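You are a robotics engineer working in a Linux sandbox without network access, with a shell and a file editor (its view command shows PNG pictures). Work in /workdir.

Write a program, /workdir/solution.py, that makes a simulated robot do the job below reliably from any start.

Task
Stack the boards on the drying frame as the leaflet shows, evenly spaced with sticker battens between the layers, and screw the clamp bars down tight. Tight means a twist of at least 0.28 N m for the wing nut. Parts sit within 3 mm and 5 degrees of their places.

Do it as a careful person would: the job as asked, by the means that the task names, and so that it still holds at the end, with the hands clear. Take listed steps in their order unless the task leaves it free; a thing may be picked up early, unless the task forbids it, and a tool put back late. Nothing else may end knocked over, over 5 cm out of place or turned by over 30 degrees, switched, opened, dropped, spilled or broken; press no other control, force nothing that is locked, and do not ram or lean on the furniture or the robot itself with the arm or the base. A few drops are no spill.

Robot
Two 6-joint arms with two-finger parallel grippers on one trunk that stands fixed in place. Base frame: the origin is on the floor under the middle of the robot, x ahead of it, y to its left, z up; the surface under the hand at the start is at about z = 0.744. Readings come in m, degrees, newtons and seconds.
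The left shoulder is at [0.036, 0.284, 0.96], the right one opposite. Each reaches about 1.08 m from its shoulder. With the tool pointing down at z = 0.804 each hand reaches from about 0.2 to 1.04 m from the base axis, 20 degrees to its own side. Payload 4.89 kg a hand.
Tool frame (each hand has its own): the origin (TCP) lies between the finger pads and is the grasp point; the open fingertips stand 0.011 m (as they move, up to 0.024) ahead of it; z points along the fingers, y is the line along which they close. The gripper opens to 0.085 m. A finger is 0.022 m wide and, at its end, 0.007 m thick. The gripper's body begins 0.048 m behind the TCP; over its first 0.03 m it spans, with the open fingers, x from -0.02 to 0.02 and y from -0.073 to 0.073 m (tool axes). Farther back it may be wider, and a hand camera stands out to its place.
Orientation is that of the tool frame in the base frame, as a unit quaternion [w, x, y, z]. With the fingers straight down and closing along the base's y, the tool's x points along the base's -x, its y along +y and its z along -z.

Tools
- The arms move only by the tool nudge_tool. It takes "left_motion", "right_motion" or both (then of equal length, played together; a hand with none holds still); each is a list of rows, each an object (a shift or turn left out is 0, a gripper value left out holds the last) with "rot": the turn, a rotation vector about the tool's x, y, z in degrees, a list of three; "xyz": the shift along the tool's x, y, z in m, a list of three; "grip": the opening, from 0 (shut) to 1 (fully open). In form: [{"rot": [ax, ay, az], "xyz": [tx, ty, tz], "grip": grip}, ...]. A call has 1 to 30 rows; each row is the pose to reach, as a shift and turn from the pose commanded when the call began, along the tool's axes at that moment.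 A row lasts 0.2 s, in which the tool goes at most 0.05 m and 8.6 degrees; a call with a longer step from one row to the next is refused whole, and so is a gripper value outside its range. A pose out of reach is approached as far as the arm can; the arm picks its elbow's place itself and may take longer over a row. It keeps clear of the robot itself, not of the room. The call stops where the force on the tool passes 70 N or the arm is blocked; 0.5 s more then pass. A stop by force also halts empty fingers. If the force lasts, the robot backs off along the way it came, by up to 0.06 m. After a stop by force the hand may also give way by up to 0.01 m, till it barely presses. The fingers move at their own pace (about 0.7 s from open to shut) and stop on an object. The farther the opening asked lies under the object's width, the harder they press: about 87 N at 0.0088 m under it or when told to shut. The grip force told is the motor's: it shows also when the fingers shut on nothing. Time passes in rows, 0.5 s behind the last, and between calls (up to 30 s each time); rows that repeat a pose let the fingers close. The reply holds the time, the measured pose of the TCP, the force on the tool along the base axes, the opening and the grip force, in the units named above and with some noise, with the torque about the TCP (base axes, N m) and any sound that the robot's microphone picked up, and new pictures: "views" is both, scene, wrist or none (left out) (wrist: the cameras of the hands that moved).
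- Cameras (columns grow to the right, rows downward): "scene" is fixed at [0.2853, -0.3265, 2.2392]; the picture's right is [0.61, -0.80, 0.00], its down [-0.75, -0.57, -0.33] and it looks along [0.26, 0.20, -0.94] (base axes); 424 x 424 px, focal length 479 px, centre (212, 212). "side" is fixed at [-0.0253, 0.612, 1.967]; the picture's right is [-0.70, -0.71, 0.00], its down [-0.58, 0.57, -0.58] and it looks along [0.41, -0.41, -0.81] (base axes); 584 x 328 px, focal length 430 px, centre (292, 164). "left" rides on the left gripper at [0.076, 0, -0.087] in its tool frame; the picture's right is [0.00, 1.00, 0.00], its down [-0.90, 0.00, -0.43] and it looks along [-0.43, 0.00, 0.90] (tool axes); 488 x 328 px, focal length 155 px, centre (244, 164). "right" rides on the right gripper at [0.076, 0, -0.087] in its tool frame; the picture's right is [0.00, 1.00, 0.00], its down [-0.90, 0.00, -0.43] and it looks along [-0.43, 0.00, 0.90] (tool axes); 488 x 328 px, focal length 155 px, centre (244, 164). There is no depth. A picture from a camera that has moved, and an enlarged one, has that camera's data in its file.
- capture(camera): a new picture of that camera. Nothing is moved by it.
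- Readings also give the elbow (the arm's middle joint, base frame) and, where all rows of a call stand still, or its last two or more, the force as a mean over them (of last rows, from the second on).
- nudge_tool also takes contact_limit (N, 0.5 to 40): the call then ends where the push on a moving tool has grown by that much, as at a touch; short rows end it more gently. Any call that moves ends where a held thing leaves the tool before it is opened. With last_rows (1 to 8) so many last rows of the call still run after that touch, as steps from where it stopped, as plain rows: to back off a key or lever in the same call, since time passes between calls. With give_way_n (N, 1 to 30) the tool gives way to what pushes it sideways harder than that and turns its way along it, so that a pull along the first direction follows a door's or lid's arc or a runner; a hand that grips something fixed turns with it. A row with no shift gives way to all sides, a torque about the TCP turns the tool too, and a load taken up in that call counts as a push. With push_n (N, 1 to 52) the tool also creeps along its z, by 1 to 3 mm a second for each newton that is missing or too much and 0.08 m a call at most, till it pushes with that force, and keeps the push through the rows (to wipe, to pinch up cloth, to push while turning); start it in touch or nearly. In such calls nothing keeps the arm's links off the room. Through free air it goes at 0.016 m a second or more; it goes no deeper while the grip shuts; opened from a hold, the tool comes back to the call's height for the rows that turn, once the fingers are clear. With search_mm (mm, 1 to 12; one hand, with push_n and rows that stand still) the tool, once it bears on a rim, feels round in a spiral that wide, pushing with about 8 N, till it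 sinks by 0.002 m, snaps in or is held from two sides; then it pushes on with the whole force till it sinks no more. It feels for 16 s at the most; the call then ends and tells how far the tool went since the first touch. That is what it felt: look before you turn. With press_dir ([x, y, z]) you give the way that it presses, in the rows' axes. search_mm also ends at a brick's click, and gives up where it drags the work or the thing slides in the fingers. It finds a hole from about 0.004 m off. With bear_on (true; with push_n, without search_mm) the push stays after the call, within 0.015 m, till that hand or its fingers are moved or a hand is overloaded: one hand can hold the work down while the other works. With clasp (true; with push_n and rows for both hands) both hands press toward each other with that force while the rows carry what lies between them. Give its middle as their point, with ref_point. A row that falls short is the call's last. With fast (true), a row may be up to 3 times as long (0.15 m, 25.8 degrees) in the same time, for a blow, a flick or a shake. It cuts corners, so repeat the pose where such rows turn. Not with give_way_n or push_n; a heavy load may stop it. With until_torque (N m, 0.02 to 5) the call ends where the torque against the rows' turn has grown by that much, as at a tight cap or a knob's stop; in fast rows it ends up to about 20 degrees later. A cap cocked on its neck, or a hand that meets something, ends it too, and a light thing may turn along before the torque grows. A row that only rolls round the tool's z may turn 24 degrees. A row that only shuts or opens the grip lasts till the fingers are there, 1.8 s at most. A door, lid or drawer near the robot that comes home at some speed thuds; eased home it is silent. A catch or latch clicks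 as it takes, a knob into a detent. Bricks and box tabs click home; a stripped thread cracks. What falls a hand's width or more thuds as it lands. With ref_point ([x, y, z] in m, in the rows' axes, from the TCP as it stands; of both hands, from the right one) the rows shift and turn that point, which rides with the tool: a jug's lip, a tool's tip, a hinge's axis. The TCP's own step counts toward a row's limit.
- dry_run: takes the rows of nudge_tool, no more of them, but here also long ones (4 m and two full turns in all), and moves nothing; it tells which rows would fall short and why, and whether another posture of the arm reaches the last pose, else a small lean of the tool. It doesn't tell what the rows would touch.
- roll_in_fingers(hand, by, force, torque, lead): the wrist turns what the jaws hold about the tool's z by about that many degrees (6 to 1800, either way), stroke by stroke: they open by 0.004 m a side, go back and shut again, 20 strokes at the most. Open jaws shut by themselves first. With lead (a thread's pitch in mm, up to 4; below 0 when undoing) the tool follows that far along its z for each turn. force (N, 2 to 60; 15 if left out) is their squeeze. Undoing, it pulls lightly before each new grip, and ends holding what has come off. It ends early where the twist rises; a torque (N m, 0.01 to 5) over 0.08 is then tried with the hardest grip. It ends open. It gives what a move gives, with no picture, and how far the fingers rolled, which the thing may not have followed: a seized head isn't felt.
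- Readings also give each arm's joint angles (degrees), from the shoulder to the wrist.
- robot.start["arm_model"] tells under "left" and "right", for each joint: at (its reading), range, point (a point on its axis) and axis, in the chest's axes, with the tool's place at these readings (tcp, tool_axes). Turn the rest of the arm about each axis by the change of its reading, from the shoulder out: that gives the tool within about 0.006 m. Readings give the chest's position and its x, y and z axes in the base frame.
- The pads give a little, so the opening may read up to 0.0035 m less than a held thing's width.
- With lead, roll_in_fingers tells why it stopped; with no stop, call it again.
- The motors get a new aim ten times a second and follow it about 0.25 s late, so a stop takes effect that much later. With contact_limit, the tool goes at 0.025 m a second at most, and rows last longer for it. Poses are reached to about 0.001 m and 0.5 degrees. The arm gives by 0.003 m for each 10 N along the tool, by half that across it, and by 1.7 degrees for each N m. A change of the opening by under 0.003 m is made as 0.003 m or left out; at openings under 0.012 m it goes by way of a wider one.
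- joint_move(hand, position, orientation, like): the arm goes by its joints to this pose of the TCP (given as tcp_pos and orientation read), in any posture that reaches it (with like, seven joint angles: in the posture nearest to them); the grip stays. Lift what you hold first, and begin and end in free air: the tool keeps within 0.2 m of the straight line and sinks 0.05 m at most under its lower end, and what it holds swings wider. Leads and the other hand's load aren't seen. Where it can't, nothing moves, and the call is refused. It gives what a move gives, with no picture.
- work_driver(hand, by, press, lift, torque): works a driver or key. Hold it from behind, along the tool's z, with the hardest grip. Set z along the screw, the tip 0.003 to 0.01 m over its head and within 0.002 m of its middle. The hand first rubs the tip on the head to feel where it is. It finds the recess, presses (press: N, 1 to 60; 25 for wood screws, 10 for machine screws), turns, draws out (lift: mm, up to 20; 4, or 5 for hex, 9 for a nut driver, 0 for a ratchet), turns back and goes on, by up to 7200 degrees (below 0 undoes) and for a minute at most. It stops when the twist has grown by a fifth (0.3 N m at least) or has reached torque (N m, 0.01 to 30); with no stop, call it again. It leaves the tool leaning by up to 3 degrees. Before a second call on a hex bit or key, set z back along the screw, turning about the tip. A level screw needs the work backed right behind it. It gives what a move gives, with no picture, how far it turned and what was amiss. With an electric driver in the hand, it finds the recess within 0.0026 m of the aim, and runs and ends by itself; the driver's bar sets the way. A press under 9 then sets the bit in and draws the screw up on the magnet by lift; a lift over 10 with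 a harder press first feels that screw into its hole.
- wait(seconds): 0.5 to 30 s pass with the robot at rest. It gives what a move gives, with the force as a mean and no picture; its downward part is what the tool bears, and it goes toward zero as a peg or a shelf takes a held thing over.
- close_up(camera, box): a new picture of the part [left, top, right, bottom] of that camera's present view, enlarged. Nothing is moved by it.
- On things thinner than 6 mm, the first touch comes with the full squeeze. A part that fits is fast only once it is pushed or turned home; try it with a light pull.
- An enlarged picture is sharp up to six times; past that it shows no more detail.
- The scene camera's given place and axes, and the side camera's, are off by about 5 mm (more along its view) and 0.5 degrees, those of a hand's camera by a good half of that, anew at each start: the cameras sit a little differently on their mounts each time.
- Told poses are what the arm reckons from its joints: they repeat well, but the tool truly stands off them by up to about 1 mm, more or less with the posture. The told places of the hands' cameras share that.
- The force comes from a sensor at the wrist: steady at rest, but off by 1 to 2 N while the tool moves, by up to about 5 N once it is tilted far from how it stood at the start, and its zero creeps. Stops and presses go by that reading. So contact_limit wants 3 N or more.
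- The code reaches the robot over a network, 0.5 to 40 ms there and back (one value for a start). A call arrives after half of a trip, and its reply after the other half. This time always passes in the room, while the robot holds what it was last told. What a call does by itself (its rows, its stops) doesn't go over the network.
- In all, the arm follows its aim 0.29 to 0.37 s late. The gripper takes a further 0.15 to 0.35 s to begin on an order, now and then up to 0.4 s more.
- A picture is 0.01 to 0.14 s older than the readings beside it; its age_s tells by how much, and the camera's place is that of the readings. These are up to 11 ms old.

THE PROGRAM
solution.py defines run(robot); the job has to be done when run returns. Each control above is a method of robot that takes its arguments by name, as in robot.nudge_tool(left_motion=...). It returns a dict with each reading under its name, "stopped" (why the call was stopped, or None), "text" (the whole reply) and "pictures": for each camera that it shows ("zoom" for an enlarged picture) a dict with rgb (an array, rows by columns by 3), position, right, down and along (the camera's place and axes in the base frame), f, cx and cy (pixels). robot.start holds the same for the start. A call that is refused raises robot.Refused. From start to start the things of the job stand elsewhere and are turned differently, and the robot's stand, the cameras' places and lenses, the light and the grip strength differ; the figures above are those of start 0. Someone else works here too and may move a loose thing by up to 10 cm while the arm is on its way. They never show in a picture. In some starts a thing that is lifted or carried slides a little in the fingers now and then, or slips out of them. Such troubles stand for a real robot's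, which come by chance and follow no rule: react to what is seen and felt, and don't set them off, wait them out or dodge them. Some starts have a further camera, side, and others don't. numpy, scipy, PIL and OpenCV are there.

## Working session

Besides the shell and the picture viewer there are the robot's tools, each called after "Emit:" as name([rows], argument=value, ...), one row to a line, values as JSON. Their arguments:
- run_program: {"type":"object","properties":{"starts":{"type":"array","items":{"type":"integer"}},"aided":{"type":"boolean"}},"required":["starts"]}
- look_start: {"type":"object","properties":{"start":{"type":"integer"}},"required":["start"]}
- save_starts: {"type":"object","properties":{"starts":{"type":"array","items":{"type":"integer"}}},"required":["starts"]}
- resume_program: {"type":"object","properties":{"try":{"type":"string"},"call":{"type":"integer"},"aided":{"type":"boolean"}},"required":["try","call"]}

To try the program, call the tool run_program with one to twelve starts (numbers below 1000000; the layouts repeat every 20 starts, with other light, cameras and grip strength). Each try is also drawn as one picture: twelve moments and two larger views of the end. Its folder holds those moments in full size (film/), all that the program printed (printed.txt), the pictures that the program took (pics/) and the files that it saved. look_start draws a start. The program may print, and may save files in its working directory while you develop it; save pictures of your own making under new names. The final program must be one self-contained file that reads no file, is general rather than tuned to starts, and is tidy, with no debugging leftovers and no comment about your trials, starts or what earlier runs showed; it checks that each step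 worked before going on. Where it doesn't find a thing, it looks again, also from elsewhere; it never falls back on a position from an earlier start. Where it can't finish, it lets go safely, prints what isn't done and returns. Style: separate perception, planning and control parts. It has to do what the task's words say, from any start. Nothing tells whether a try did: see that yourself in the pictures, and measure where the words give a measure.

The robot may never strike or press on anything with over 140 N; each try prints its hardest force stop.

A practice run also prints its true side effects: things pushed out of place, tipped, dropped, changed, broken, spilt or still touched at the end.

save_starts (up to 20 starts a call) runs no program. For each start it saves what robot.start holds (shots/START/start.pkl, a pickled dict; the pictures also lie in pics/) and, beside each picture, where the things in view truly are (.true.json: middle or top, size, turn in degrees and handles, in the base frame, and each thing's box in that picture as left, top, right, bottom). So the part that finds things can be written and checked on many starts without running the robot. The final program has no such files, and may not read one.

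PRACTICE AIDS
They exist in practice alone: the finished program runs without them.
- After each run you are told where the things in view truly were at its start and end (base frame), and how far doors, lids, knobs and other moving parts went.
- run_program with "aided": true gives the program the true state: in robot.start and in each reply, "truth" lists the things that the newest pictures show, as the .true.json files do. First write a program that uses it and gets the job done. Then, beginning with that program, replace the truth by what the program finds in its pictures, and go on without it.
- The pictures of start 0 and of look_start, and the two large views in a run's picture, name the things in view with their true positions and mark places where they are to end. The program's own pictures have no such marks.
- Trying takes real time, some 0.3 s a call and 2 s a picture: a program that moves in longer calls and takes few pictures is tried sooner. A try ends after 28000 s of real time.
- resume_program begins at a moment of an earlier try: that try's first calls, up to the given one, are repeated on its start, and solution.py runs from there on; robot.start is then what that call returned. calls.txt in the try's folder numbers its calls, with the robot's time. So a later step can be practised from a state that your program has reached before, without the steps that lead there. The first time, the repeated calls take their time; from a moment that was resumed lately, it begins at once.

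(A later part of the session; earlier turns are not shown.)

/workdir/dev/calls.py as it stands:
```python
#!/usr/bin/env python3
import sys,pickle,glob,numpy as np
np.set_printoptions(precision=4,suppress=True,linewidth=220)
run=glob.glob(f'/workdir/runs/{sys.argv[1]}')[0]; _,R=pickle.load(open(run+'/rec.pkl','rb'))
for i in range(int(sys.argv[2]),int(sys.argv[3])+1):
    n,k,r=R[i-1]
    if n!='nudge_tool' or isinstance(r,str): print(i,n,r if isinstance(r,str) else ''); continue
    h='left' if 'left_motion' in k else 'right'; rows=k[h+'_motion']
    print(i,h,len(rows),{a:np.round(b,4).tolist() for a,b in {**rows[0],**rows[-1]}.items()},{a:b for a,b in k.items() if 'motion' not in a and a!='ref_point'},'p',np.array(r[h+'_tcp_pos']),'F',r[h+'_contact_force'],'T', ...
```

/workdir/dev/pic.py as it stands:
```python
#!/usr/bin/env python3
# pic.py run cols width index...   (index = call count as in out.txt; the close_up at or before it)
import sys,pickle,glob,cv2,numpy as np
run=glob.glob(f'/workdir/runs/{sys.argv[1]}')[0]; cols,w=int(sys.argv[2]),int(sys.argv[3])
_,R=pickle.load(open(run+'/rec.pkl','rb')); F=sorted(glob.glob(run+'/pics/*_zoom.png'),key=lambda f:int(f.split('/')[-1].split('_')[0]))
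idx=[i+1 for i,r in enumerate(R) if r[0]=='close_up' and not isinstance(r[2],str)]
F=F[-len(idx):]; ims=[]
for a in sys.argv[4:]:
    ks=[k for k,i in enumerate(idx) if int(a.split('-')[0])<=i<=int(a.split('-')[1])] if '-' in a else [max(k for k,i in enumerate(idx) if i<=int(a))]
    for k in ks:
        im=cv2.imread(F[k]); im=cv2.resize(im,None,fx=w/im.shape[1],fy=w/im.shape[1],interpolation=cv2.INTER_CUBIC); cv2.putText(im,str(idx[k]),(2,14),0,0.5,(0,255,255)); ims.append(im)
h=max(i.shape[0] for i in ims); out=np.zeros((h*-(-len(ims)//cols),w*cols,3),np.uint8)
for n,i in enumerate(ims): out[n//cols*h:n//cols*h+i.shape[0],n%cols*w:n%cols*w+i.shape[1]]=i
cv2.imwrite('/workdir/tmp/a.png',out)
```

```bash
cd /workdir && n=$(grep -a "SLOT 15" runs/029_start102/out.txt | head -1 | sed 's/\[//; s/ .*//'); SKIP='would fall short\|RESULT\|stroke' dev/L 029_start102 $n 650 190 | head -150
```

```text
[464 818s] frame 0.85 0.86 [-0.1 0.1 0. ]mm [ 0. 0. -0.09]deg
[464 818s] SLOT 15 wing nut
[468 828s] nut (0.99, array([ 0.4514, -0.0186, 0.751 ]), array([0., 0., 1.]), '[-0.1 -0.2 0. ]mm [ -0. -0. -179.63]deg')
[469 828s] grasp 0.27 right [0. 0. 0.0305] [-0. 0. -1.] 0.0562 room 0.0118 roll 30
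[471 834s] still there 0.95 1.0 [-0.4 0.2 -1.5]mm [0. 0. 0.]deg
[475 840s] load 0.93 1.0 [-0.1 0.2 -1.1]mm [-0.15 -0.01 -0. ]deg gap 0.042
[477 842s] load 0.98 1.0 [-0.1 0.3 -0.3]mm [0.1 0.17 0.17]deg gap 0.042
[479 849s] load 0.99 1.0 [-0.1 -0.3 0.3]mm [ 0.15 0.44 -0.14]deg gap 0.042
[480 849s] rod 0.85 [ 0.1 -0.2 0. ]mm [0. 0. 0.]deg
[483 854s] ~ stopped in row 11 (right hand): touch
[484 855s] on rod [ 1.2 -0.3 2. ] [-0.3 0.1 4.5]mm [ 0.23 -0.02 -0. ]deg
[485 855s] load 0.99 1.0 [ 0.1 -0.2 0.5]mm [-0.22 -0.1 -0.07]deg gap 0.042
[485 855s] tilt [0.6286 0.3399]
[486 862s] started [-0.4 -0.7 5.8] [0.05 0.13 0.03] [ 0.7699 -0.1357 0.926 ]
[487 864s] pulled [ 0.7 -0.1 -3.4] [0.03 0.08 0.03] [ 0.7699 -0.1357 0.926 ]
[513 918s] SLOT 16 wing nut
[520 931s] rolls [(0.99, 0.93), (0.92, 0.74), (0.95, 0.73), (0.61, 0.64), (0.9, 0.69)]
[520 931s] nut (0.99, array([ 0.5588, -0.2062, 0.7492]), array([-1., -0., 0.]), '[ 0. -0.3 -0. ]mm [-1.3 -0. 0. ]deg')
[521 931s] grasp 12.32 right [-0.0175 -0. 0.0095] [ 0.0636 0.336 -0.9397] 0.0562 room 0.0054 roll -79
[523 937s] still there 0.92 0.94 [ 1.3 -0.5 0.5]mm [0. 0. 0.]deg
[527 943s] load 0.93 0.94 [ 0.8 -0.3 0.1]mm [-0.51 0. 0.17]deg gap 0.042
[529 950s] load 0.94 0.99 [-0.2 0.1 -0. ]mm [ 0.01 -0.52 0.06]deg gap 0.042
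[530 950s] put down [ 0.5172 -0.3044 0.7492] [ 0.0128 0.3341 -0.9424] -100
[532 954s] load 0.95 0.96 [0.7 0.1 0.4]mm [-0.24 0.31 0.48]deg gap 0.042
[534 957s] down 0.0 [ 1.2 -0.6 -1.5]
[536 960s] SLOT 16 wing nut
[543 975s] rolls [(0.62, 0.63), (0.72, 0.63), (0.69, 0.58), (0.86, 0.91), (0.69, 0.59)]
[543 975s] nut (0.86, array([ 0.5209, -0.2933, 0.7492]), array([-0.9397, 0.342 , 0. ]), '[ 0. -3.3 0.4]mm [ 0.88 -0.16 20. ]deg')
[544 975s] grasp 9.11 right [-0.0108 0.0039 0.0153] [ 0. -0. -1.] 0.0548 room 0.0017 roll 92
[546 979s] still there 0.92 0.93 [ 1.8 -1.2 -0.3]mm [0. 0. 0.]deg
[550 986s] load 0.96 1.0 [ 1.2 -0.2 0.3]mm [-0.2 0.23 -0.93]deg gap 0.0403
[551 987s] ~ stopped in row 4 (right hand): the held thing left the tool; the commanded pose is now the measured one
[551 987s] SETBACK the wing nut slipped out of the fingers [ 0.5206 -0.2888 0.7993]
[551 987s] DROPPED [ 0.5199 -0.3038 0.7854]
[554 993s] frame 0.76 0.83 [-0.2 0.4 0. ]mm [0. 0. 0.04]deg
[555 993s] nut on rod 0.4 [ 1.9 -0.7 -0.4]mm [ 0. 0. 71.48]deg
[556 993s] nut on rod 0.34 [-7.8 1.2 3.1]mm [ 0. 0. 35.6]deg
[557 993s] nut on rod 0.35 [-0.4 -1.7 -0.2]mm [ 0. 0. 41.99]deg
[561 1009s] rolls [(0.99, 0.98), (0.99, 0.98), (0.94, 0.98), (0.94, 0.41)]
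[561 1009s] nut (0.99, array([ 0.7696, -0.1356, 0.901 ]), array([0., 0., 1.]), '[0.9 0.1 0. ]mm [ 0. 0. -0.42]deg')
[561 1009s] SLOT 16 wing nut
[562 1009s] grasp 0.21 right [0. 0. 0.0305] [ 0. 0. -1.] 0.0562 room 0.0064 roll 75
[564 1014s] still there 0.95 0.99 [-0.8 -0.1 0. ]mm [0. 0. 0.]deg
[568 1020s] load 0.99 1.0 [-0.2 0.2 1.4]mm [-0.32 0.58 0.2 ]deg gap 0.042
[570 1022s] load 0.99 1.0 [ 0. -0.7 -4.2]mm [-1.22 0.79 -0.36]deg gap 0.042
[571 1023s] ~ stopped in row 1 (right hand): the held thing left the tool; the commanded pose is now the measured one
[571 1023s] SETBACK the wing nut slipped out of the fingers [ 0.7696 -0.1354 0.9417]
[571 1023s] DROPPED [ 0.7705 -0.1358 0.9085]
[574 1027s] frame 0.8 0.79 [-0.1 -1. 0. ]mm [0. 0. 0.01]deg
[575 1027s] nut on rod 0.31 [13.9 6.6 -2.3]mm [ 0. 0. -38.26]deg
[576 1027s] nut on rod 0.26 [ 3.1 -4. 3. ]mm [ 0. 0. 82.3]deg
[577 1027s] nut on rod 0.34 [-0.4 -2.5 -0.2]mm [ 0. 0. 102.58]deg
[581 1047s] rolls [(0.99, 0.98), (0.99, 0.98), (0.94, 0.97), (0.95, 0.95)]
[581 1047s] nut (0.99, array([ 0.7698, -0.1354, 0.8985]), array([0., 0., 1.]), '[ 1. 0.6 -2.5]mm [0. 0. 3.39]deg')
[581 1047s] SLOT 16 wing nut
[582 1047s] grasp 0.21 right [0. 0. 0.0305] [ 0. 0. -1.] 0.0562 room 0.0057 roll 75
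[584 1052s] still there 0.93 1.0 [-1.4 -0.3 2.3]mm [0. 0. 0.]deg
[588 1059s] load 1.0 1.0 [-0.7 -0. 3.8]mm [-0.54 0.63 0.24]deg gap 0.042
[590 1060s] load 0.99 0.99 [-0.3 -0.1 -4.1]mm [-0.35 0.68 -0.19]deg gap 0.042
[591 1062s] ~ stopped in row 3 (right hand): the held thing left the tool; the commanded pose is now the measured one
[591 1062s] SETBACK the wing nut slipped out of the fingers [ 0.7696 -0.1354 0.9476]
[591 1062s] DROPPED [ 0.7703 -0.1364 0.9159]
[594 1066s] frame 0.73 0.69 [-1.6 -2.3 0. ]mm [0. 0. 0.61]deg
[595 1066s] nut on rod 0.31 [5.8 5.4 1. ]mm [ 0. 0. 51.97]deg
[596 1066s] nut on rod 0.27 [ 5.6 4.5 -0.6]mm [ 0. 0. 59.81]deg
[597 1066s] nut on rod 0.32 [-1.6 -2.8 -0.2]mm [ 0. 0. 105.16]deg
[601 1087s] rolls [(1.0, 0.98), (0.99, 0.98), (0.97, 0.95), (0.93, 0.93)]
[601 1087s] nut (1.0, array([ 0.7737, -0.1362, 0.901 ]), array([0., 0., 1.]), '[1.1 0.3 0. ]mm [0. 0. 2.98]deg')
[601 1087s] SLOT 16 wing nut
[602 1087s] grasp 0.21 right [0. 0. 0.0305] [ 0. 0. -1.] 0.0562 room 0.0062 roll 75
[604 1091s] still there 0.95 0.99 [-0.8 -0.2 -0. ]mm [0. 0. 0.]deg
[608 1098s] load 0.98 0.97 [-0.5 -0. 1.1]mm [-0.28 0.54 0.15]deg gap 0.042
[609 1100s] ~ stopped in row 4 (right hand): the held thing left the tool; the commanded pose is now the measured one
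[609 1100s] SETBACK the wing nut slipped out of the fingers [ 0.7741 -0.1358 0.9397]
[609 1100s] DROPPED [ 0.7744 -0.1361 0.91 ]
[610 1101s] ~ stopped in row 1 (right hand): the held thing left the tool; the commanded pose is now the measured one
[610 1101s] SETBACK stopped in row 1 (right hand): the held thing left the tool; the commanded pose is now the measured one [ 0.7741 -0.136 0.9519]
[613 1106s] frame 0.62 0.8 [-1. -1.7 0. ]mm [0. 0. 0.49]deg
[614 1106s] nut on rod 0.31 [-0.6 -1.5 0. ]mm [ 0. 0. 81.83]deg
[615 1106s] nut on rod 0.27 [-8.9 6.7 0. ]mm [ 0. 0. 140.38]deg
[616 1106s] nut on rod 0.3 [-1.7 -3.2 -0.4]mm [0. 0. 1.97]deg
[616 1106s] SLOT 16 wing nut
[622 1136s] rolls [(0.94, 0.99), (0.97, 0.75), (0.87, 0.68), (0.55, 0.6), (0.95, 0.52)]
[622 1136s] nut (0.94, array([0.4482, 0.0509, 0.7492]), array([-1., -0., 0.]), '[0. 0.2 0. ]mm [ 0.08 0. -0. ]deg')
[623 1136s] grasp 8.54 right [-0.0175 0. 0.0211] [-0.0334 -0.3404 -0.9397] 0.0562 room 0.0054 roll 141
[625 1143s] still there 0.98 0.98 [ 1.9 -0.4 -1.2]mm [0. 0. 0.]deg
[629 1149s] load 0.94 0.94 [ 1.3 -0.3 -1. ]mm [-0.33 0.2 -0.04]deg gap 0.042
[631 1151s] load 0.96 0.89 [0.2 0.3 0.2]mm [-0.24 -0.06 -0.28]deg gap 0.042
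[632 1151s] put down [0.5219 0.2434 0.7401] [ 0.6811 -0.3803 -0.6257] -91
[635 1161s] load 0.96 1.0 [-0.3 0.1 0.2]mm [ 0.7 -0.58 0.64]deg gap 0.042
[637 1165s] down 0.0002 [-0.2 -0.8 1.8]
[639 1168s] SLOT 16 wing nut
[640 1168s] ~ right hand out of reach, approached as far as the arm can: row 1 (row 1: the arm would meet the other arm; short by 0.034 m and 0.0 degrees)
[640 1168s] SETBACK a pose was out of reach [0.4942 0.2591 0.7864]
[640 1168s] SLOT 16 wing nut
[641 1169s] ~ right hand out of reach, approached as far as the arm can: row 1 (row 1: the arm would meet the other arm; short by 0.034 m and 0.0 degrees)
[641 1169s] SETBACK a pose was out of reach [0.4942 0.2591 0.7864]
[641 1169s] SLOT 16 wing nut
[642 1170s] ~ right hand out of reach, approached as far as the arm can: row 1 (row 1: the arm would meet the other arm; short by 0.034 m and 0.0 degrees)
[642 1170s] SETBACK a pose was out of reach [0.4942 0.2591 0.7864]
[642 1170s] SLOT 16 wing nut
[643 1171s] ~ right hand out of reach, approached as far as the arm can: row 1 (row 1: the arm would meet the other arm; short by 0.034 m and 0.0 degrees)
[643 1171s] SETBACK a pose was out of reach [0.4942 0.2591 0.7864]
[643 1171s] SLOT 16 wing nut
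[644 1172s] ~ right hand out of reach, approached as far as the arm can: row 1 (row 1: the arm would meet the other arm; short by 0.034 m and 0.0 degrees)
[644 1172s] SETBACK a pose was out of reach [0.4942 0.2591 0.7864]
[644 1172s] GIVEUP a pose was out of reach
[645 1173s] ~ right hand out of reach, approached as far as the arm can: row 1 (row 1: the arm would meet the other arm; short by 0.034 m and 0.0 degrees)
[645 1173s] SETBACK a pose was out of reach [0.4942 0.2591 0.7864]
[646 1174s] ~ right hand out of reach, approached as far as the arm can: row 1 (row 1: the arm would meet the other arm; short by 0.034 m and 0.0 degrees)
[646 1174s] SETBACK a pose was out of reach [0.4942 0.2591 0.7864]
[647 1175s] ~ right hand out of reach, approached as far as the arm can: row 1 (row 1: the arm would meet the other arm; short by 0.034 m and 0.0 degrees)
[647 1175s] SETBACK a pose was out of reach [0.4942 0.2591 0.7864]
[648 1176s] ~ right hand out of reach, approached as far as the arm can: row 1 (row 1: the arm would meet the other arm; short by 0.034 m and 0.0 degrees)
[648 1176s] SETBACK a pose was out of reach [0.4942 0.2591 0.7864]
[649 1176s] ~ right hand out of reach, approached as far as the arm can: row 1 (row 1: the arm would meet the other arm; short by 0.034 m and 0.0 degrees)
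[649 1176s] SETBACK a pose was out of reach [0.4942 0.2591 0.7864]
[650 1177s] ~ right hand out of reach, approached as far as the arm can: row 1 (row 1: the arm would meet the other arm; short by 0.034 m and 0.0 degrees)
[650 1177s] SETBACK a pose was out of reach [0.4942 0.2591 0.7864]
```

```bash
cd /workdir && n=$(grep -a "SLOT 15" runs/029_start105/out.txt | head -1 | sed 's/\[//; s/ .*//'); SKIP='would fall short\|RESULT\|stroke\|rolls\|still there\|touch\|tilt\|started\|nut on rod\|DROPPED\| load 0.9\| load 1' dev/L 029_start105 $n 810 150 | head -120
```

```text
[482 821s] frame 0.9 0.87 [0.3 0.1 0. ]mm [ 0. 0. -0.11]deg
[482 821s] SLOT 15 wing nut
[488 833s] nut (1.0, array([ 0.4658, -0.0311, 0.7422]), array([-1., -0., 0.]), '[ 0. -0.1 -0.2]mm [ 0.23 -0. -0. ]deg')
[489 833s] grasp 8.16 right [-0.0175 -0. 0.0211] [ 0.2911 0.1796 -0.9397] 0.0562 room 0.0054 roll -2
[500 846s] put down [0.4516 0.2243 0.7331] [ 0.7657 0.1623 -0.6224] -146
[505 858s] down 0.0002 [-0.2 0.7 -0.4]
[507 860s] SLOT 15 wing nut
[513 882s] nut (1.0, array([0.4531, 0.2244, 0.7439]), array([0., 0., 1.]), '[-0.2 0. 0. ]mm [0. 0. 0.02]deg')
[514 882s] grasp 0.09 left [0. 0. 0.0305] [ 0. -0. -1.] 0.0562 room 0.0118 roll 160
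[526 904s] rod 0.96 [0.1 0.2 0. ]mm [0. 0. 0.]deg
[530 911s] on rod [-0.3 0. 4.4] [-0.3 -0.1 3.7]mm [-0. 0. -0.03]deg
[533 919s] pulled [ 0.8 -0.8 -0.7] [0.06 0.11 0.03] [ 0.7567 -0.1019 0.9198]
[565 986s] SLOT 16 wing nut
[573 1015s] nut (0.48, array([0.8877, 0.1278, 0.7406]), array([-0.8192, 0. , -0.5736]), '[-4.7 2. -5.5]mm [10.03 34.9 3.16]deg')
[579 1027s] nut (0.98, array([ 0.4931, -0.1853, 0.7422]), array([-1., 0., 0.]), '[0. 0.4 0.2]mm [ 0.24 0. -0. ]deg')
[580 1027s] grasp 12.08 right [-0.0175 -0. 0.0095] [ 0.3402 -0.0348 -0.9397] 0.0562 room 0.0043 roll -159
[589 1039s] put down [ 0.5092 -0.305 0.7422] [ 0.075 -0.3299 -0.941 ] -95
[593 1049s] down -0.0001 [ 0.8 0.1 -1.4]
[595 1051s] SLOT 16 wing nut
[602 1067s] nut (0.99, array([ 0.5076, -0.3165, 0.7422]), array([-0.9397, 0.342 , 0. ]), '[ 0. 1. -0.3]mm [ 1.63 -0.29 20. ]deg')
[603 1067s] grasp 9.16 right [-0.0108 0.0039 0.0153] [-0. -0. -1.] 0.0548 room 0.0017 roll -106
[612 1081s] put down [ 0.5114 -0.3156 0.7331] [-0.803 -0.3296 -0.4966] -9
[616 1090s] down -0.0002 [ 0.7 1. -3.3]
[618 1093s] SLOT 16 wing nut
[623 1105s] nut (0.99, array([ 0.5176, -0.3115, 0.7439]), array([0., 0., 1.]), '[ 0.2 -0.1 0. ]mm [ 0. 0. -0.1]deg')
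[625 1105s] grasp 0.18 right [0. 0. 0.0305] [-0. 0. -1.] 0.0562 room 0.0118 roll -42
[636 1124s] rod 0.99 [-0.3 0.2 0. ]mm [0. 0. 0.]deg
[640 1130s] on rod [-0.1 1.5 -0.5] [0.1 0.1 2.8]mm [ 0.11 -0. -0.12]deg
[643 1138s] pulled [ 3.5 -0.7 -6.7] [-0.1 -0.07 0.02] [ 0.5505 -0.1443 0.92 ]
[675 1206s] SLOT 17 wing nut
[682 1219s] nut (0.99, array([ 0.436 , -0.2287, 0.7422]), array([-1., -0., 0.]), '[0. 0.5 0.2]mm [ 0.7 -0. -0. ]deg')
[683 1219s] grasp 8.65 right [-0.0175 0. 0.0211] [-0.3404 0.033 -0.9397] 0.0562 room 0.0054 roll -169
[693 1236s] put down [ 0.5176 -0.3115 0.7331] [ 0.4822 -0.6137 -0.6251] -118
[697 1244s] down 0.0001 [ 2.2 -0.1 -2.2]
[699 1247s] SLOT 17 wing nut
[704 1260s] nut (0.98, array([ 0.5168, -0.3087, 0.7439]), array([0., 0., 1.]), '[-0.5 -0.2 0. ]mm [0. 0. 0.05]deg')
[705 1260s] grasp 0.12 right [0. 0. 0.0305] [ 0. 0. -1.] 0.0562 room 0.0118 roll 47
[717 1281s] rod 0.95 [-0. 0.1 0. ]mm [0. 0. 0.]deg
[721 1288s] on rod [ 0.1 0.5 -0.3] [-0.3 -0.2 2.9]mm [-0.02 0.23 0.09]deg
[724 1296s] pulled [ 4.2 2.2 -4.4] [-0.2 -0.1 0.02] [0.7122 0.1129 0.9206]
[762 1376s] SLOT 18 wing nut
[771 1402s] nut (0.97, array([0.4395, 0.0767, 0.7422]), array([-1., -0., 0.]), '[ 0. 0.1 -0.2]mm [ 0.09 0. -0. ]deg')
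[772 1402s] grasp 15.34 left [-0.0195 0.0056 0.0108] [ 0.3417 -0.0153 -0.9397] 0.034 room 0.004 roll -28
[781 1421s] put down [0.4234 0.2134 0.7422] [ 0.3428 0.077 -0.9362] -28
[782 1426s] ~ stopped in row 13 (left hand): the held thing left the tool; the commanded pose is now the measured one
[782 1426s] SETBACK the wing nut slipped out of the fingers [0.4149 0.2217 0.7866]
[785 1432s] frame 0.85 0.9 [ 0.2 -0.7 0. ]mm [ 0. 0. -0.01]deg
[790 1450s] nut (0.99, array([ 0.7575, -0.1027, 0.8889]), array([0., 0., 1.]), '[ 0. 0.2 -5. ]mm [ 0. 0. -0.1]deg')
[790 1450s] SLOT 18 wing nut
[794 1460s] grasp 0.07 right [0. 0. 0.0305] [-0. -0. -1.] 0.0562 room 0.0058 roll -96
[797 1468s] SETBACK the wing nut is no longer where it was [ 0.756 -0.1017 0.9476]
[800 1473s] frame 0.78 0.83 [0.6 0.5 0. ]mm [0. 0. 0.16]deg
[805 1491s] nut (1.0, array([ 0.7562, -0.1018, 0.8914]), array([0., 0., 1.]), '[ 0.8 0.4 -2.5]mm [ 0. 0. -0.01]deg')
[805 1491s] SLOT 18 wing nut
[806 1491s] grasp 0.44 right [0. 0. 0.0305] [ 0. 0. -1.] 0.0562 room 0.0062 roll 84
```

```bash
cd /workdir && SKIP='would fall short\|RESULT\|stroke\|rolls\|touch\|tilt\|started\|nut on rod\|DROPPED' dev/L 029_start105 807 825 150 | head -24; echo; grep -a -B6 "left the tool" runs/029_start105/out.txt runs/028_start103/out.txt runs/029_start11[01]/out.txt -h | grep -a "still there\|left the tool\|INJ" | sed 's/  */ /g' | cut -c1-70 | head -50
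```

```text
[808 1497s] still there 0.95 0.93 [-1.6 0.3 2.7]mm [0. 0. 0.]deg
[812 1503s] load 0.91 0.84 [-1.2 -0.1 3.9]mm [-0.21 0.67 0.29]deg gap 0.0416
[814 1505s] load 0.98 0.95 [ 0.4 -0.4 -5.3]mm [-0.98 0.9 -0.16]deg gap 0.0419
[816 1507s] load 0.96 0.96 [-0.2 -0.5 -1.2]mm [-2.28 0.12 -0.15]deg gap 0.0419
[816 1507s] SETBACK the wing nut has turned in the fingers [ 0.7543 -0.1011 0.9292]
[817 1507s] put down [ 0.6313 -0.2852 0.7331] [-0.0639 -0.0228 -0.9977] 49
[818 1508s] ~ stopped in row 5 (right hand): the held thing left the tool; the commanded pose is now the measured one
[818 1508s] SETBACK the wing nut slipped out of the fingers [ 0.7208 -0.1691 0.9617]
[821 1513s] frame 0.57 0.42 [-13.7 -5.6 0. ]mm [0. 0. 0.57]deg
[821 1513s] SETBACK the frame is not where it was [ 0.6307 -0.0148 1.1132]
[823 1516s] frame 0.57 0.34 [-13.9 -5.5 0. ]mm [0. 0. 0.33]deg
[823 1516s] SETBACK the frame is not where it was [ 0.6314 -0.0157 1.1131]
[825 1518s] frame 0.57 0.36 [-13.6 -5.3 0. ]mm [0. 0. 0.46]deg
[825 1518s] SETBACK the frame is not where it was [ 0.6314 -0.0156 1.113 ]

[74 167s] still there 1.0 1.0 [-0.6 -0.1 -0.7]mm [-0.21 0.05 0.07]deg
[81 177s] ~ heard: thud | stopped in row 7 (left hand): the held thing
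[230 422s] still there 1.0 1.0 [-0.2 0.3 -0. ]mm [ 0.13 0.03 -0.03]deg
[235 429s] ~ stopped in row 5 (left hand): the held thing left the too
[774 1409s] still there 0.94 0.95 [ 0.9 -0.9 0.2]mm [0. 0. 0.]deg
[782 1426s] ~ stopped in row 13 (left hand): the held thing left the t
[808 1497s] still there 0.95 0.93 [-1.6 0.3 2.7]mm [0. 0. 0.]deg
[818 1508s] ~ stopped in row 5 (right hand): the held thing left the t
[82 182s] still there 1.0 1.0 [-0.1 0.2 0. ]mm [-0.12 -0. 0.07]deg
[89 191s] ~ stopped in row 5 (left hand): the held thing left the tool
[275 500s] still there 1.0 1.0 [-0.4 -0.1 0.2]mm [ 0.02 -0.03 0.01]deg
[280 508s] ~ stopped in row 5 (left hand): the held thing left the too
[735 1143s] still there 1.0 1.0 [-0.4 0.4 0.1]mm [-0.07 0.02 -0.01]deg
[742 1152s] ~ stopped in row 4 (left hand): the held thing left the to
[45 114s] still there 0.99 1.0 [-0.1 0. -0.8]mm [-0.13 0.08 -0. ]deg
[50 122s] ~ stopped in row 5 (left hand): the held thing left the tool
```

```bash
cd /workdir && grep -a "INJECTED\|TRACED\|SETBACK\|GIVEUP" runs/029_start110/out.txt | sed 's/np.float64//g; s/  */ /g; s/array//g' | cut -c1-130 | head -24; echo; grep -a "INJECTED\|TRACED\|SETBACK\|GIVEUP" runs/029_start111/out.txt | sed 's/np.float64//g; s/  */ /g; s/array//g' | cut -c1-130 | head -36
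```

```text
[161 305s] INJECTED
[161 305s] SETBACK the sticker batten slipped out of the fingers [0.5914 0.1786 0.9531]
[170 329s] TRACED sticker batten (([0.6137, 0.1577, 0.0716]), ([-0.0002, 0.0071, 1. ]))
[195 364s] TRACED sticker batten (([0.6147, 0.1746, 0.0713]), ([-0.0012, 0.0025, 1. ]))
[220 400s] TRACED sticker batten (([0.6164, 0.1903, 0.0713]), ([-0.001 , 0.0022, 1. ]))
[245 436s] TRACED sticker batten (([0.6191, 0.2057, 0.0713]), ([-0.0003, 0.0014, 1. ]))
[270 470s] TRACED sticker batten (([0.6214, 0.2205, 0.0712]), ([-0.0022, 0.0024, 1. ]))
[295 505s] TRACED sticker batten (([0.6252, 0.2356, 0.0712]), ([-0.001 , 0.0023, 1. ]))
[320 540s] TRACED sticker batten (([0.6277, 0.2505, 0.0714]), ([-0.0008, 0.0021, 1. ]))
[345 575s] TRACED sticker batten (([0.6316, 0.2646, 0.0717]), ([-0.0015, 0.0026, 1. ]))
[370 610s] TRACED sticker batten (([0.6351, 0.2794, 0.0709]), ([-0.0002, 0.0012, 1. ]))
[395 645s] TRACED sticker batten (([0.6381, 0.2943, 0.0714]), ([-0.0009, 0.0028, 1. ]))
[420 680s] TRACED sticker batten (([0.6419, 0.3094, 0.0711]), ([-0.0006, 0.0009, 1. ]))
[428 694s] TRACED orange board (([0.55 , 0.5355, 0.0086]), ([0.0015, 0.0036, 1. ]))
[454 735s] TRACED sticker batten (([0.6446, 0.3238, 0.0712]), ([-0.0001, 0.0012, 1. ]))
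[479 771s] TRACED sticker batten (([0.6482, 0.3386, 0.0712]), ([0.0006, 0.0014, 1. ]))
[504 806s] TRACED sticker batten (([0.6512, 0.3534, 0.0717]), ([-0.0017, 0.0007, 1. ]))
[529 841s] TRACED sticker batten (([0.6536, 0.3684, 0.0713]), ([0.0004, 0.0017, 1. ]))
[554 877s] TRACED sticker batten (([0.6556, 0.3836, 0.0715]), ([0.0001, 0.0014, 1. ]))
[579 912s] TRACED sticker batten (([0.6591, 0.3988, 0.0711]), ([0.0013, 0.0027, 1. ]))
[593 933s] INJECTED
[593 933s] SETBACK the sticker batten slipped out of the fingers [0.639 0.4203 0.827 ]
[600 943s] TRACED sticker batten (([0.6626, 0.4141, 0.0714]), ([0.0009, 0.002 , 1. ]))
[625 978s] TRACED sticker batten (([0.666 , 0.4285, 0.0711]), ([-0.0003, 0.0009, 1. ]))

[50 122s] SETBACK the dark board slipped out of the fingers [0.3596 0.4033 0.8089]
[57 132s] TRACED dark board (([0.3595, 0.3541, 0.0091]), ([ 0.0004, -0.0113, 0.9999]))
[67 149s] INJECTED
[67 149s] SETBACK the dark board slipped out of the fingers [0.5434 0.2522 0.9707]
[80 170s] TRACED dark board (([0.5433, 0.2619, 0.0102]), ([-0.0092, -0.0349, 0.9994]))
[155 305s] INJECTED
[155 305s] SETBACK the dark board slipped out of the fingers [ 0.5621 -0.0448 0.9868]
[163 325s] TRACED dark board (([ 0.6153, -0.0298, 0.0556]), ([-0.0017, 0.0081, 1. ]))
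[174 353s] TRACED dark board (([ 0.531 , -0.0236, 0.0549]), ([-0.0025, 0.001 , 1. ]))
[182 365s] TRACED dark board (([ 0.47 , -0.017 , 0.0549]), ([-0.0018, 0.0006, 1. ]))
[207 400s] TRACED dark board (([ 0.5309, -0.0237, 0.0549]), ([-0.0025, 0.0018, 1. ]))
[215 413s] TRACED dark board (([ 0.47 , -0.0173, 0.0545]), ([-0.0003, 0.001 , 1. ]))
[248 462s] TRACED dark board (([ 0.47 , -0.0171, 0.0546]), ([-0.0018, 0.0017, 1. ]))
[292 528s] INJECTED
[292 528s] SETBACK the sticker batten slipped out of the fingers [ 0.5539 -0.1365 0.9324]
[299 542s] TRACED sticker batten None
[354 634s] SETBACK the sticker batten does not go down into its place [ 0.5543 -0.1362 0.8425]
[370 662s] TRACED sticker batten (([ 0.5297, -0.135 , 0.0712]), ([-0.0018, -0.0002, 1. ]))
[378 676s] TRACED sticker batten (([ 0.5676, -0.3236, 0.0069]), ([-0.0008, -0.0004, 1. ]))
[464 822s] INJECTED
[464 822s] SETBACK the orange board slipped out of the fingers [0.5297 0.2393 0.975 ]
[471 833s] TRACED orange board (([0.5346, 0.2505, 0.0446]), ([ 0.16 , 0.9869, -0.0183]))
[485 859s] INJECTED
[485 859s] SETBACK the orange board slipped out of the fingers [0.59 0.3234 0.9714]
[492 869s] TRACED orange board (([0.531 , 0.2726, 0.0499]), ([0.152 , 0.0012, 0.9884]))
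[502 896s] TRACED orange board (([ 0.5386, -0.0354, 0.0868]), ([-0.0016, 0.0041, 1. ]))
[510 908s] TRACED dark board None
[537 958s] TRACED orange board (([0.5311, 0.2729, 0.0502]), ([0.1581, 0.0065, 0.9874]))
[549 987s] TRACED orange board (([ 0.7777, -0.0543, 0.0086]), ([-0.0012, 0.001 , 1. ]))
[574 1033s] TRACED orange board (([0.5686, 0.2753, 0.0093]), ([0.0024, 0.0013, 1. ]))
[595 1078s] TRACED dark board None
[617 1131s] TRACED dark board None
[637 1194s] TRACED dark board None
[651 1222s] TRACED dark board None
[657 1234s] TRACED dark board None
[669 1259s] TRACED dark board None
```

```bash
cd /workdir && SKIP='would fall short\|fallen' dev/L 029_start110 161 196 170; python3 dev/calls.py 029_start110 170 178 | cut -c1-170
```

```text
[161 305s] ~ heard: thud
[161 305s] INJECTED
[161 305s] SETBACK the sticker batten slipped out of the fingers [0.5914 0.1786 0.9531]
[161 305s] DROPPED [0.6148 0.1734 0.9269]
[170 329s] TRACED sticker batten (array([0.6137, 0.1577, 0.0716]), array([-0.0002, 0.0071, 1. ]))
[172 333s] frame 0.96 0.86 [1. 0.3 0. ]mm [0. 0. 0.1]deg
[172 333s] RESULT dark board 0.98 1.0 [ 0.2 -0.2 0. ]mm [ 0. 0. -0.09]deg
[172 333s] RESULT dark board 0.99 1.0 [ 0.5 -0.7 0. ]mm [0. 0. 0.1]deg
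[172 333s] RESULT dark board 0.99 1.0 [-0.2 -0.6 0. ]mm [0. 0. 0.03]deg
[172 333s] RESULT sticker batten 1.0 1.0 [-0.1 -0.1 0. ]mm [0. 0. 0.12]deg
[172 333s] SLOT 4 sticker batten
[173 333s] grasp 0.03 left [-0.025 -0. 0.0271] [ 0.0012 0.007 -1. ] 0.038 room 0.0047 roll -2
[175 336s] still there 1.0 1.0 [ 0.2 0.1 -0.4]mm [-0.01 -0.08 -0.01]deg
[179 343s] load 1.0 1.0 [ 0.1 -0.2 -0.3]mm [ 0.01 -0.44 0.19]deg gap 0.0241
[181 344s] load 1.0 1.0 [-0.1 0.1 -0.1]mm [-0. 0.16 0.17]deg gap 0.0241
[184 348s] seat 0.0003 [-0.6 -1.4 1.7] [-0.06 -0.25 -0.19] [-0.4 -0.2 -0.3]mm [-0.12 -0.28 0.09]deg
[189 355s] frame 0.79 0.76 [15.9 1.8 0. ]mm [ 0. 0. -0.26]deg
[189 355s] RESULT dark board 0.94 1.0 [ 0.2 -0.3 0. ]mm [ 0. 0. -0.05]deg
[189 355s] RESULT dark board 0.95 1.0 [ 0.3 -0.8 0. ]mm [0. 0. 0.14]deg
[189 355s] RESULT dark board 0.89 1.0 [-0.3 -0.5 0. ]mm [0. 0. 0.1]deg
[189 355s] RESULT sticker batten 0.99 1.0 [-0.1 0. 0. ]mm [0. 0. 0.13]deg
[189 355s] RESULT sticker batten 0.99 0.97 [-1.5 15.6 0. ]mm [0. 0. 0.01]deg
[195 364s] TRACED sticker batten (array([0.6147, 0.1746, 0.0713]), array([-0.0012, 0.0025, 1. ]))
170 close_up 
171 left 10 {'xyz': [-0.1499, -0.1106, 0.0438], 'rot': [-0.0023, -0.0228, 0.0]} {} p [0.5926 0.0649 1.0326] F [-0.6, 0.4, -0.3] T [-0.07, -0.09, 0.01] gap 0.0853 0.1 
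172 close_up 
173 dry_run 
174 left 11 {'xyz': [0.0225, 0.0945, 0.1644], 'rot': [-0.4089, -0.0122, -0.1863], 'grip': 0.4471} {} p [0.5891 0.1621 0.8683] F [-0.3, 0.1, 0.5] T [-0.03, -0.04, 0.03] ga
175 close_up 
176 left 13 {'xyz': [0.0, 0.0, 0.0401], 'rot': [-0.0335, 0.0204, -0.0219]} {'contact_limit': 5.0} p [0.5897 0.1619 0.8282] F [-0.3, -0.2, 1.0] T [-0.01, -0.03, 0.0] gap 0
177 left 1 {'grip': 0.1706} {} p [0.5897 0.1619 0.8282] F [-0.3, -0.5, 0.9] T [0.05, -0.06, 0.0] gap 0.0241 58.1 
178 left 4 {'xyz': [0.0, 0.0, -0.004], 'rot': [0.0, 0.0, 0.0]} {} p [0.5896 0.1619 0.8321] F [-0.7, 0.0, -0.8] T [-0.02, -0.09, 0.0] gap 0.0241 57.9 
```

```bash
cd /workdir && (SKIP='would fall short' dev/L 029_start111 292 302 150;  SKIP='would fall short\|touch\| load' dev/L 029_start111 471 552 150;  SKIP='would fall short' dev/L 029_start111 68 80 150 )| sed 's/array//g'; python3 dev/pic.py 029_start111 3 400 295-299 467 492 510
```

```text
[292 528s] INJECTED
[292 528s] SETBACK the sticker batten slipped out of the fingers [ 0.5539 -0.1365 0.9324]
[292 528s] DROPPED [ 0.5285 -0.1343 0.9048]
[299 542s] fallen sticker batten 0.38 0.46 0.29 [ 0.5377 -0.1326 0.1747] [0.0011 0.003 1. ]
[299 542s] fallen sticker batten 0.68 0.6 0.9 [ 0.7124 0.2077 -0.0028] [ 0.6166 -0.5672 0.546 ]
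[299 542s] fallen sticker batten 0.53 0.57 0.83 [0.48 0.2045 0.0434] [-0.6875 0.6485 0.3269]
[299 542s] fallen sticker batten 0.65 0.5 1.0 [ 0.5489 -0.1365 0.0632] [ 0.0964 -0.0061 0.9953]
[299 542s] TRACED sticker batten None
[301 547s] frame 0.86 0.79 [0.1 0. 0. ]mm [0. 0. 0.01]deg
[301 547s] RESULT dark board 0.9 0.97 [ 0.5 -0.1 0. ]mm [ 0. 0. -0.12]deg
[301 547s] RESULT dark board 0.92 1.0 [-0. 0.1 0. ]mm [ 0. 0. -0.24]deg
[301 547s] RESULT dark board 0.92 0.97 [ 0.2 -0.1 0. ]mm [0. 0. 0.14]deg
[301 547s] SLOT 3 sticker batten
[471 833s] fallen orange board 0.32 0.09 0.05 [0.5201 0.1922 0.2108] [-0.005 -0.0068 1. ]
[471 833s] fallen orange board 0.99 0.87 1.0 [0.5346 0.2505 0.0446] [ 0.16 0.9869 -0.0183]
[471 833s] TRACED orange board (([0.5346, 0.2505, 0.0446]), ([ 0.16 , 0.9869, -0.0183]))
[473 838s] frame 0.87 0.85 [0.2 0.1 0. ]mm [0. 0. 0.03]deg
[473 838s] RESULT orange board 1.0 1.0 [-0.6 -1.2 0. ]mm [ 0. 0. -0.42]deg
[473 838s] SLOT 6 orange board
[475 838s] grasp 8.14 left [-0.05 0.0334 0.009 ] [-0.0006 -0.161 -0.9869] 0.032 room 0.025 roll 104
[477 843s] still there 1.0 1.0 [0.2 1.3 0.4]mm [ 0.07 0.11 -0.04]deg
[484 856s] put down [0.5679 0.2756 0.7376] [-0.7269 0.0546 -0.6846] 94
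[485 859s] ~ heard: thud
[485 859s] INJECTED
[485 859s] SETBACK the orange board slipped out of the fingers [0.59 0.3234 0.9714]
[485 859s] DROPPED [0.5679 0.2758 0.942 ]
[492 869s] fallen orange board 0.46 0.24 0.16 [0.5653 0.279 0.2102] [-0.0088 0.6839 0.7295]
[492 869s] fallen orange board 0.99 1.0 1.0 [0.531 0.2726 0.0499] [0.152 0.0012 0.9884]
[492 869s] TRACED orange board (([0.531 , 0.2726, 0.0499]), ([0.152 , 0.0012, 0.9884]))
[494 875s] frame 0.83 0.85 [-0.1 -0.1 0. ]mm [0. 0. 0.01]deg
[494 875s] RESULT orange board 0.99 0.97 [-10.5 -1.9 0. ]mm [ 0. 0. -0.58]deg
[502 896s] fallen orange board 0.99 0.98 1.0 [ 0.5386 -0.0354 0.0868] [-0.0016 0.0041 1. ]
[502 896s] TRACED orange board (([ 0.5386, -0.0354, 0.0868]), ([-0.0016, 0.0041, 1. ]))
[504 899s] frame 0.93 0.87 [-0.1 0.6 0. ]mm [ 0. 0. -0.06]deg
[504 899s] RESULT dark board 0.98 1.0 [ 0.3 -0.1 0. ]mm [ 0. 0. -0.13]deg
[504 899s] RESULT dark board 0.0 0.0 [0. 0. 0.]mm [0. 0. 0.]deg
[504 899s] RESULT dark board 0.97 1.0 [-0.4 -0.2 0. ]mm [0. 0. 0.13]deg
[504 899s] RESULT sticker batten 0.97 0.98 [0.5 0. 0. ]mm [0. 0. 0.]deg
[504 899s] RESULT sticker batten 0.97 0.99 [-0.2 0.4 0. ]mm [0. 0. 0.23]deg
[510 908s] fallen dark board 0.69 0.83 0.0 [ 0.537 -0.0245 0.0562] [ 0.0018 -0.0046 1. ]
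[510 908s] fallen dark board 0.65 0.75 0.75 [0.6127 0.0135 0.0202] [0.3868 0.267 0.8827]
[510 908s] fallen dark board 0.67 0.72 0.5 [ 0.4716 -0.0249 0.0361] [-0.2334 0.0121 0.9723]
[510 908s] fallen dark board 0.57 0.67 0.1 [ 0.7981 0.2484 -0.0192] [ 0.5326 0.8175 -0.219 ]
[510 908s] TRACED dark board None
[512 913s] frame 0.93 0.9 [ 0.1 -0.1 0. ]mm [ 0. 0. -0.03]deg
[512 913s] RESULT dark board 0.98 1.0 [ 0.3 -0.1 0. ]mm [ 0. 0. -0.08]deg
[512 913s] RESULT dark board 0.96 1.0 [-0.5 -0.2 0. ]mm [0. 0. 0.18]deg
[512 913s] RESULT sticker batten 0.94 0.88 [ 0.5 -0.2 0. ]mm [ 0. 0. -0.18]deg
[512 913s] RESULT sticker batten 0.97 1.0 [-0.2 0.2 0. ]mm [0. 0. 0.22]deg
[512 913s] SLOT 0 dark board
[514 913s] grasp 8.02 right [-0.05 -0. 0.0282] [-0.0042 -0.0012 -1. ] 0.056 room 0.0257 roll -63
[516 917s] still there 1.0 1.0 [ 0.2 -0.3 0.3]mm [ 0.03 -0.1 0.03]deg
[523 927s] put down [ 0.7775 -0.0546 0.7376] [ 0.0006 0.0018 -1. ] -71
[527 935s] down 0.001 [-1.2 -1.4 0.8]
[537 958s] fallen orange board 0.99 1.0 1.0 [0.5311 0.2729 0.0502] [0.1581 0.0065 0.9874]
[537 958s] TRACED orange board (([0.5311, 0.2729, 0.0502]), ([0.1581, 0.0065, 0.9874]))
[539 963s] frame 0.87 0.79 [ 0.4 -0.5 0. ]mm [0. 0. 0.07]deg
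[539 963s] RESULT dark board 0.93 1.0 [ 0.2 -0.1 0. ]mm [ 0. 0. -0.21]deg
[539 963s] RESULT dark board 0.93 0.96 [-0.4 -0.4 0. ]mm [0. 0. 0.24]deg
[539 963s] RESULT sticker batten 0.98 1.0 [0.4 0.3 0. ]mm [ 0. 0. -0.11]deg
[539 963s] RESULT sticker batten 0.94 0.91 [-0.3 0.1 0. ]mm [0. 0. 0.21]deg
[549 987s] fallen orange board 1.0 1.0 1.0 [ 0.7777 -0.0543 0.0086] [-0.0012 0.001 1. ]
[549 987s] TRACED orange board (([ 0.7777, -0.0543, 0.0086]), ([-0.0012, 0.001 , 1. ]))
[549 987s] SLOT 0 dark board
[552 994s] grasp 8.09 left [-0.05 0. 0.0282] [ 0.0001 -0.1582 -0.9874] 0.056 room 0.025 roll 102
[74 160s] fallen dark board 0.4 0.38 0.29 [0.5453 0.1992 0.211 ] [-0.0009 0.0045 1. ]
[74 160s] fallen dark board 0.7 1.0 1.0 [0.5433 0.2617 0.0095] [0.0071 0.0234 0.9997]
[74 160s] fallen dark board 0.73 0.25 0.0 [ 0.7761 0.2958 -0.0029] [ 0.0017 -0.7804 0.6253]
[74 160s] fallen dark board 0.47 0.44 1.0 [0.6511 0.356 0.0012] [-0.3971 -0.5173 0.7581]
[80 170s] fallen dark board 0.73 0.91 1.0 [0.5434 0.2619 0.0099] [0.0077 0.0238 0.9997]
[80 170s] fallen dark board 0.74 0.89 1.0 [0.5433 0.2619 0.0102] [-0.0092 -0.0349 0.9994]
[80 170s] fallen dark board 0.78 0.24 0.0 [ 0.7765 0.2955 -0.0032] [-0.0027 0.7849 0.6196]
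[80 170s] fallen dark board 0.73 0.96 0.75 [0.6624 0.3819 0.0032] [-0.0541 -0.0362 0.9979]
[80 170s] TRACED dark board (([0.5433, 0.2619, 0.0102]), ([-0.0092, -0.0349, 0.9994]))
```

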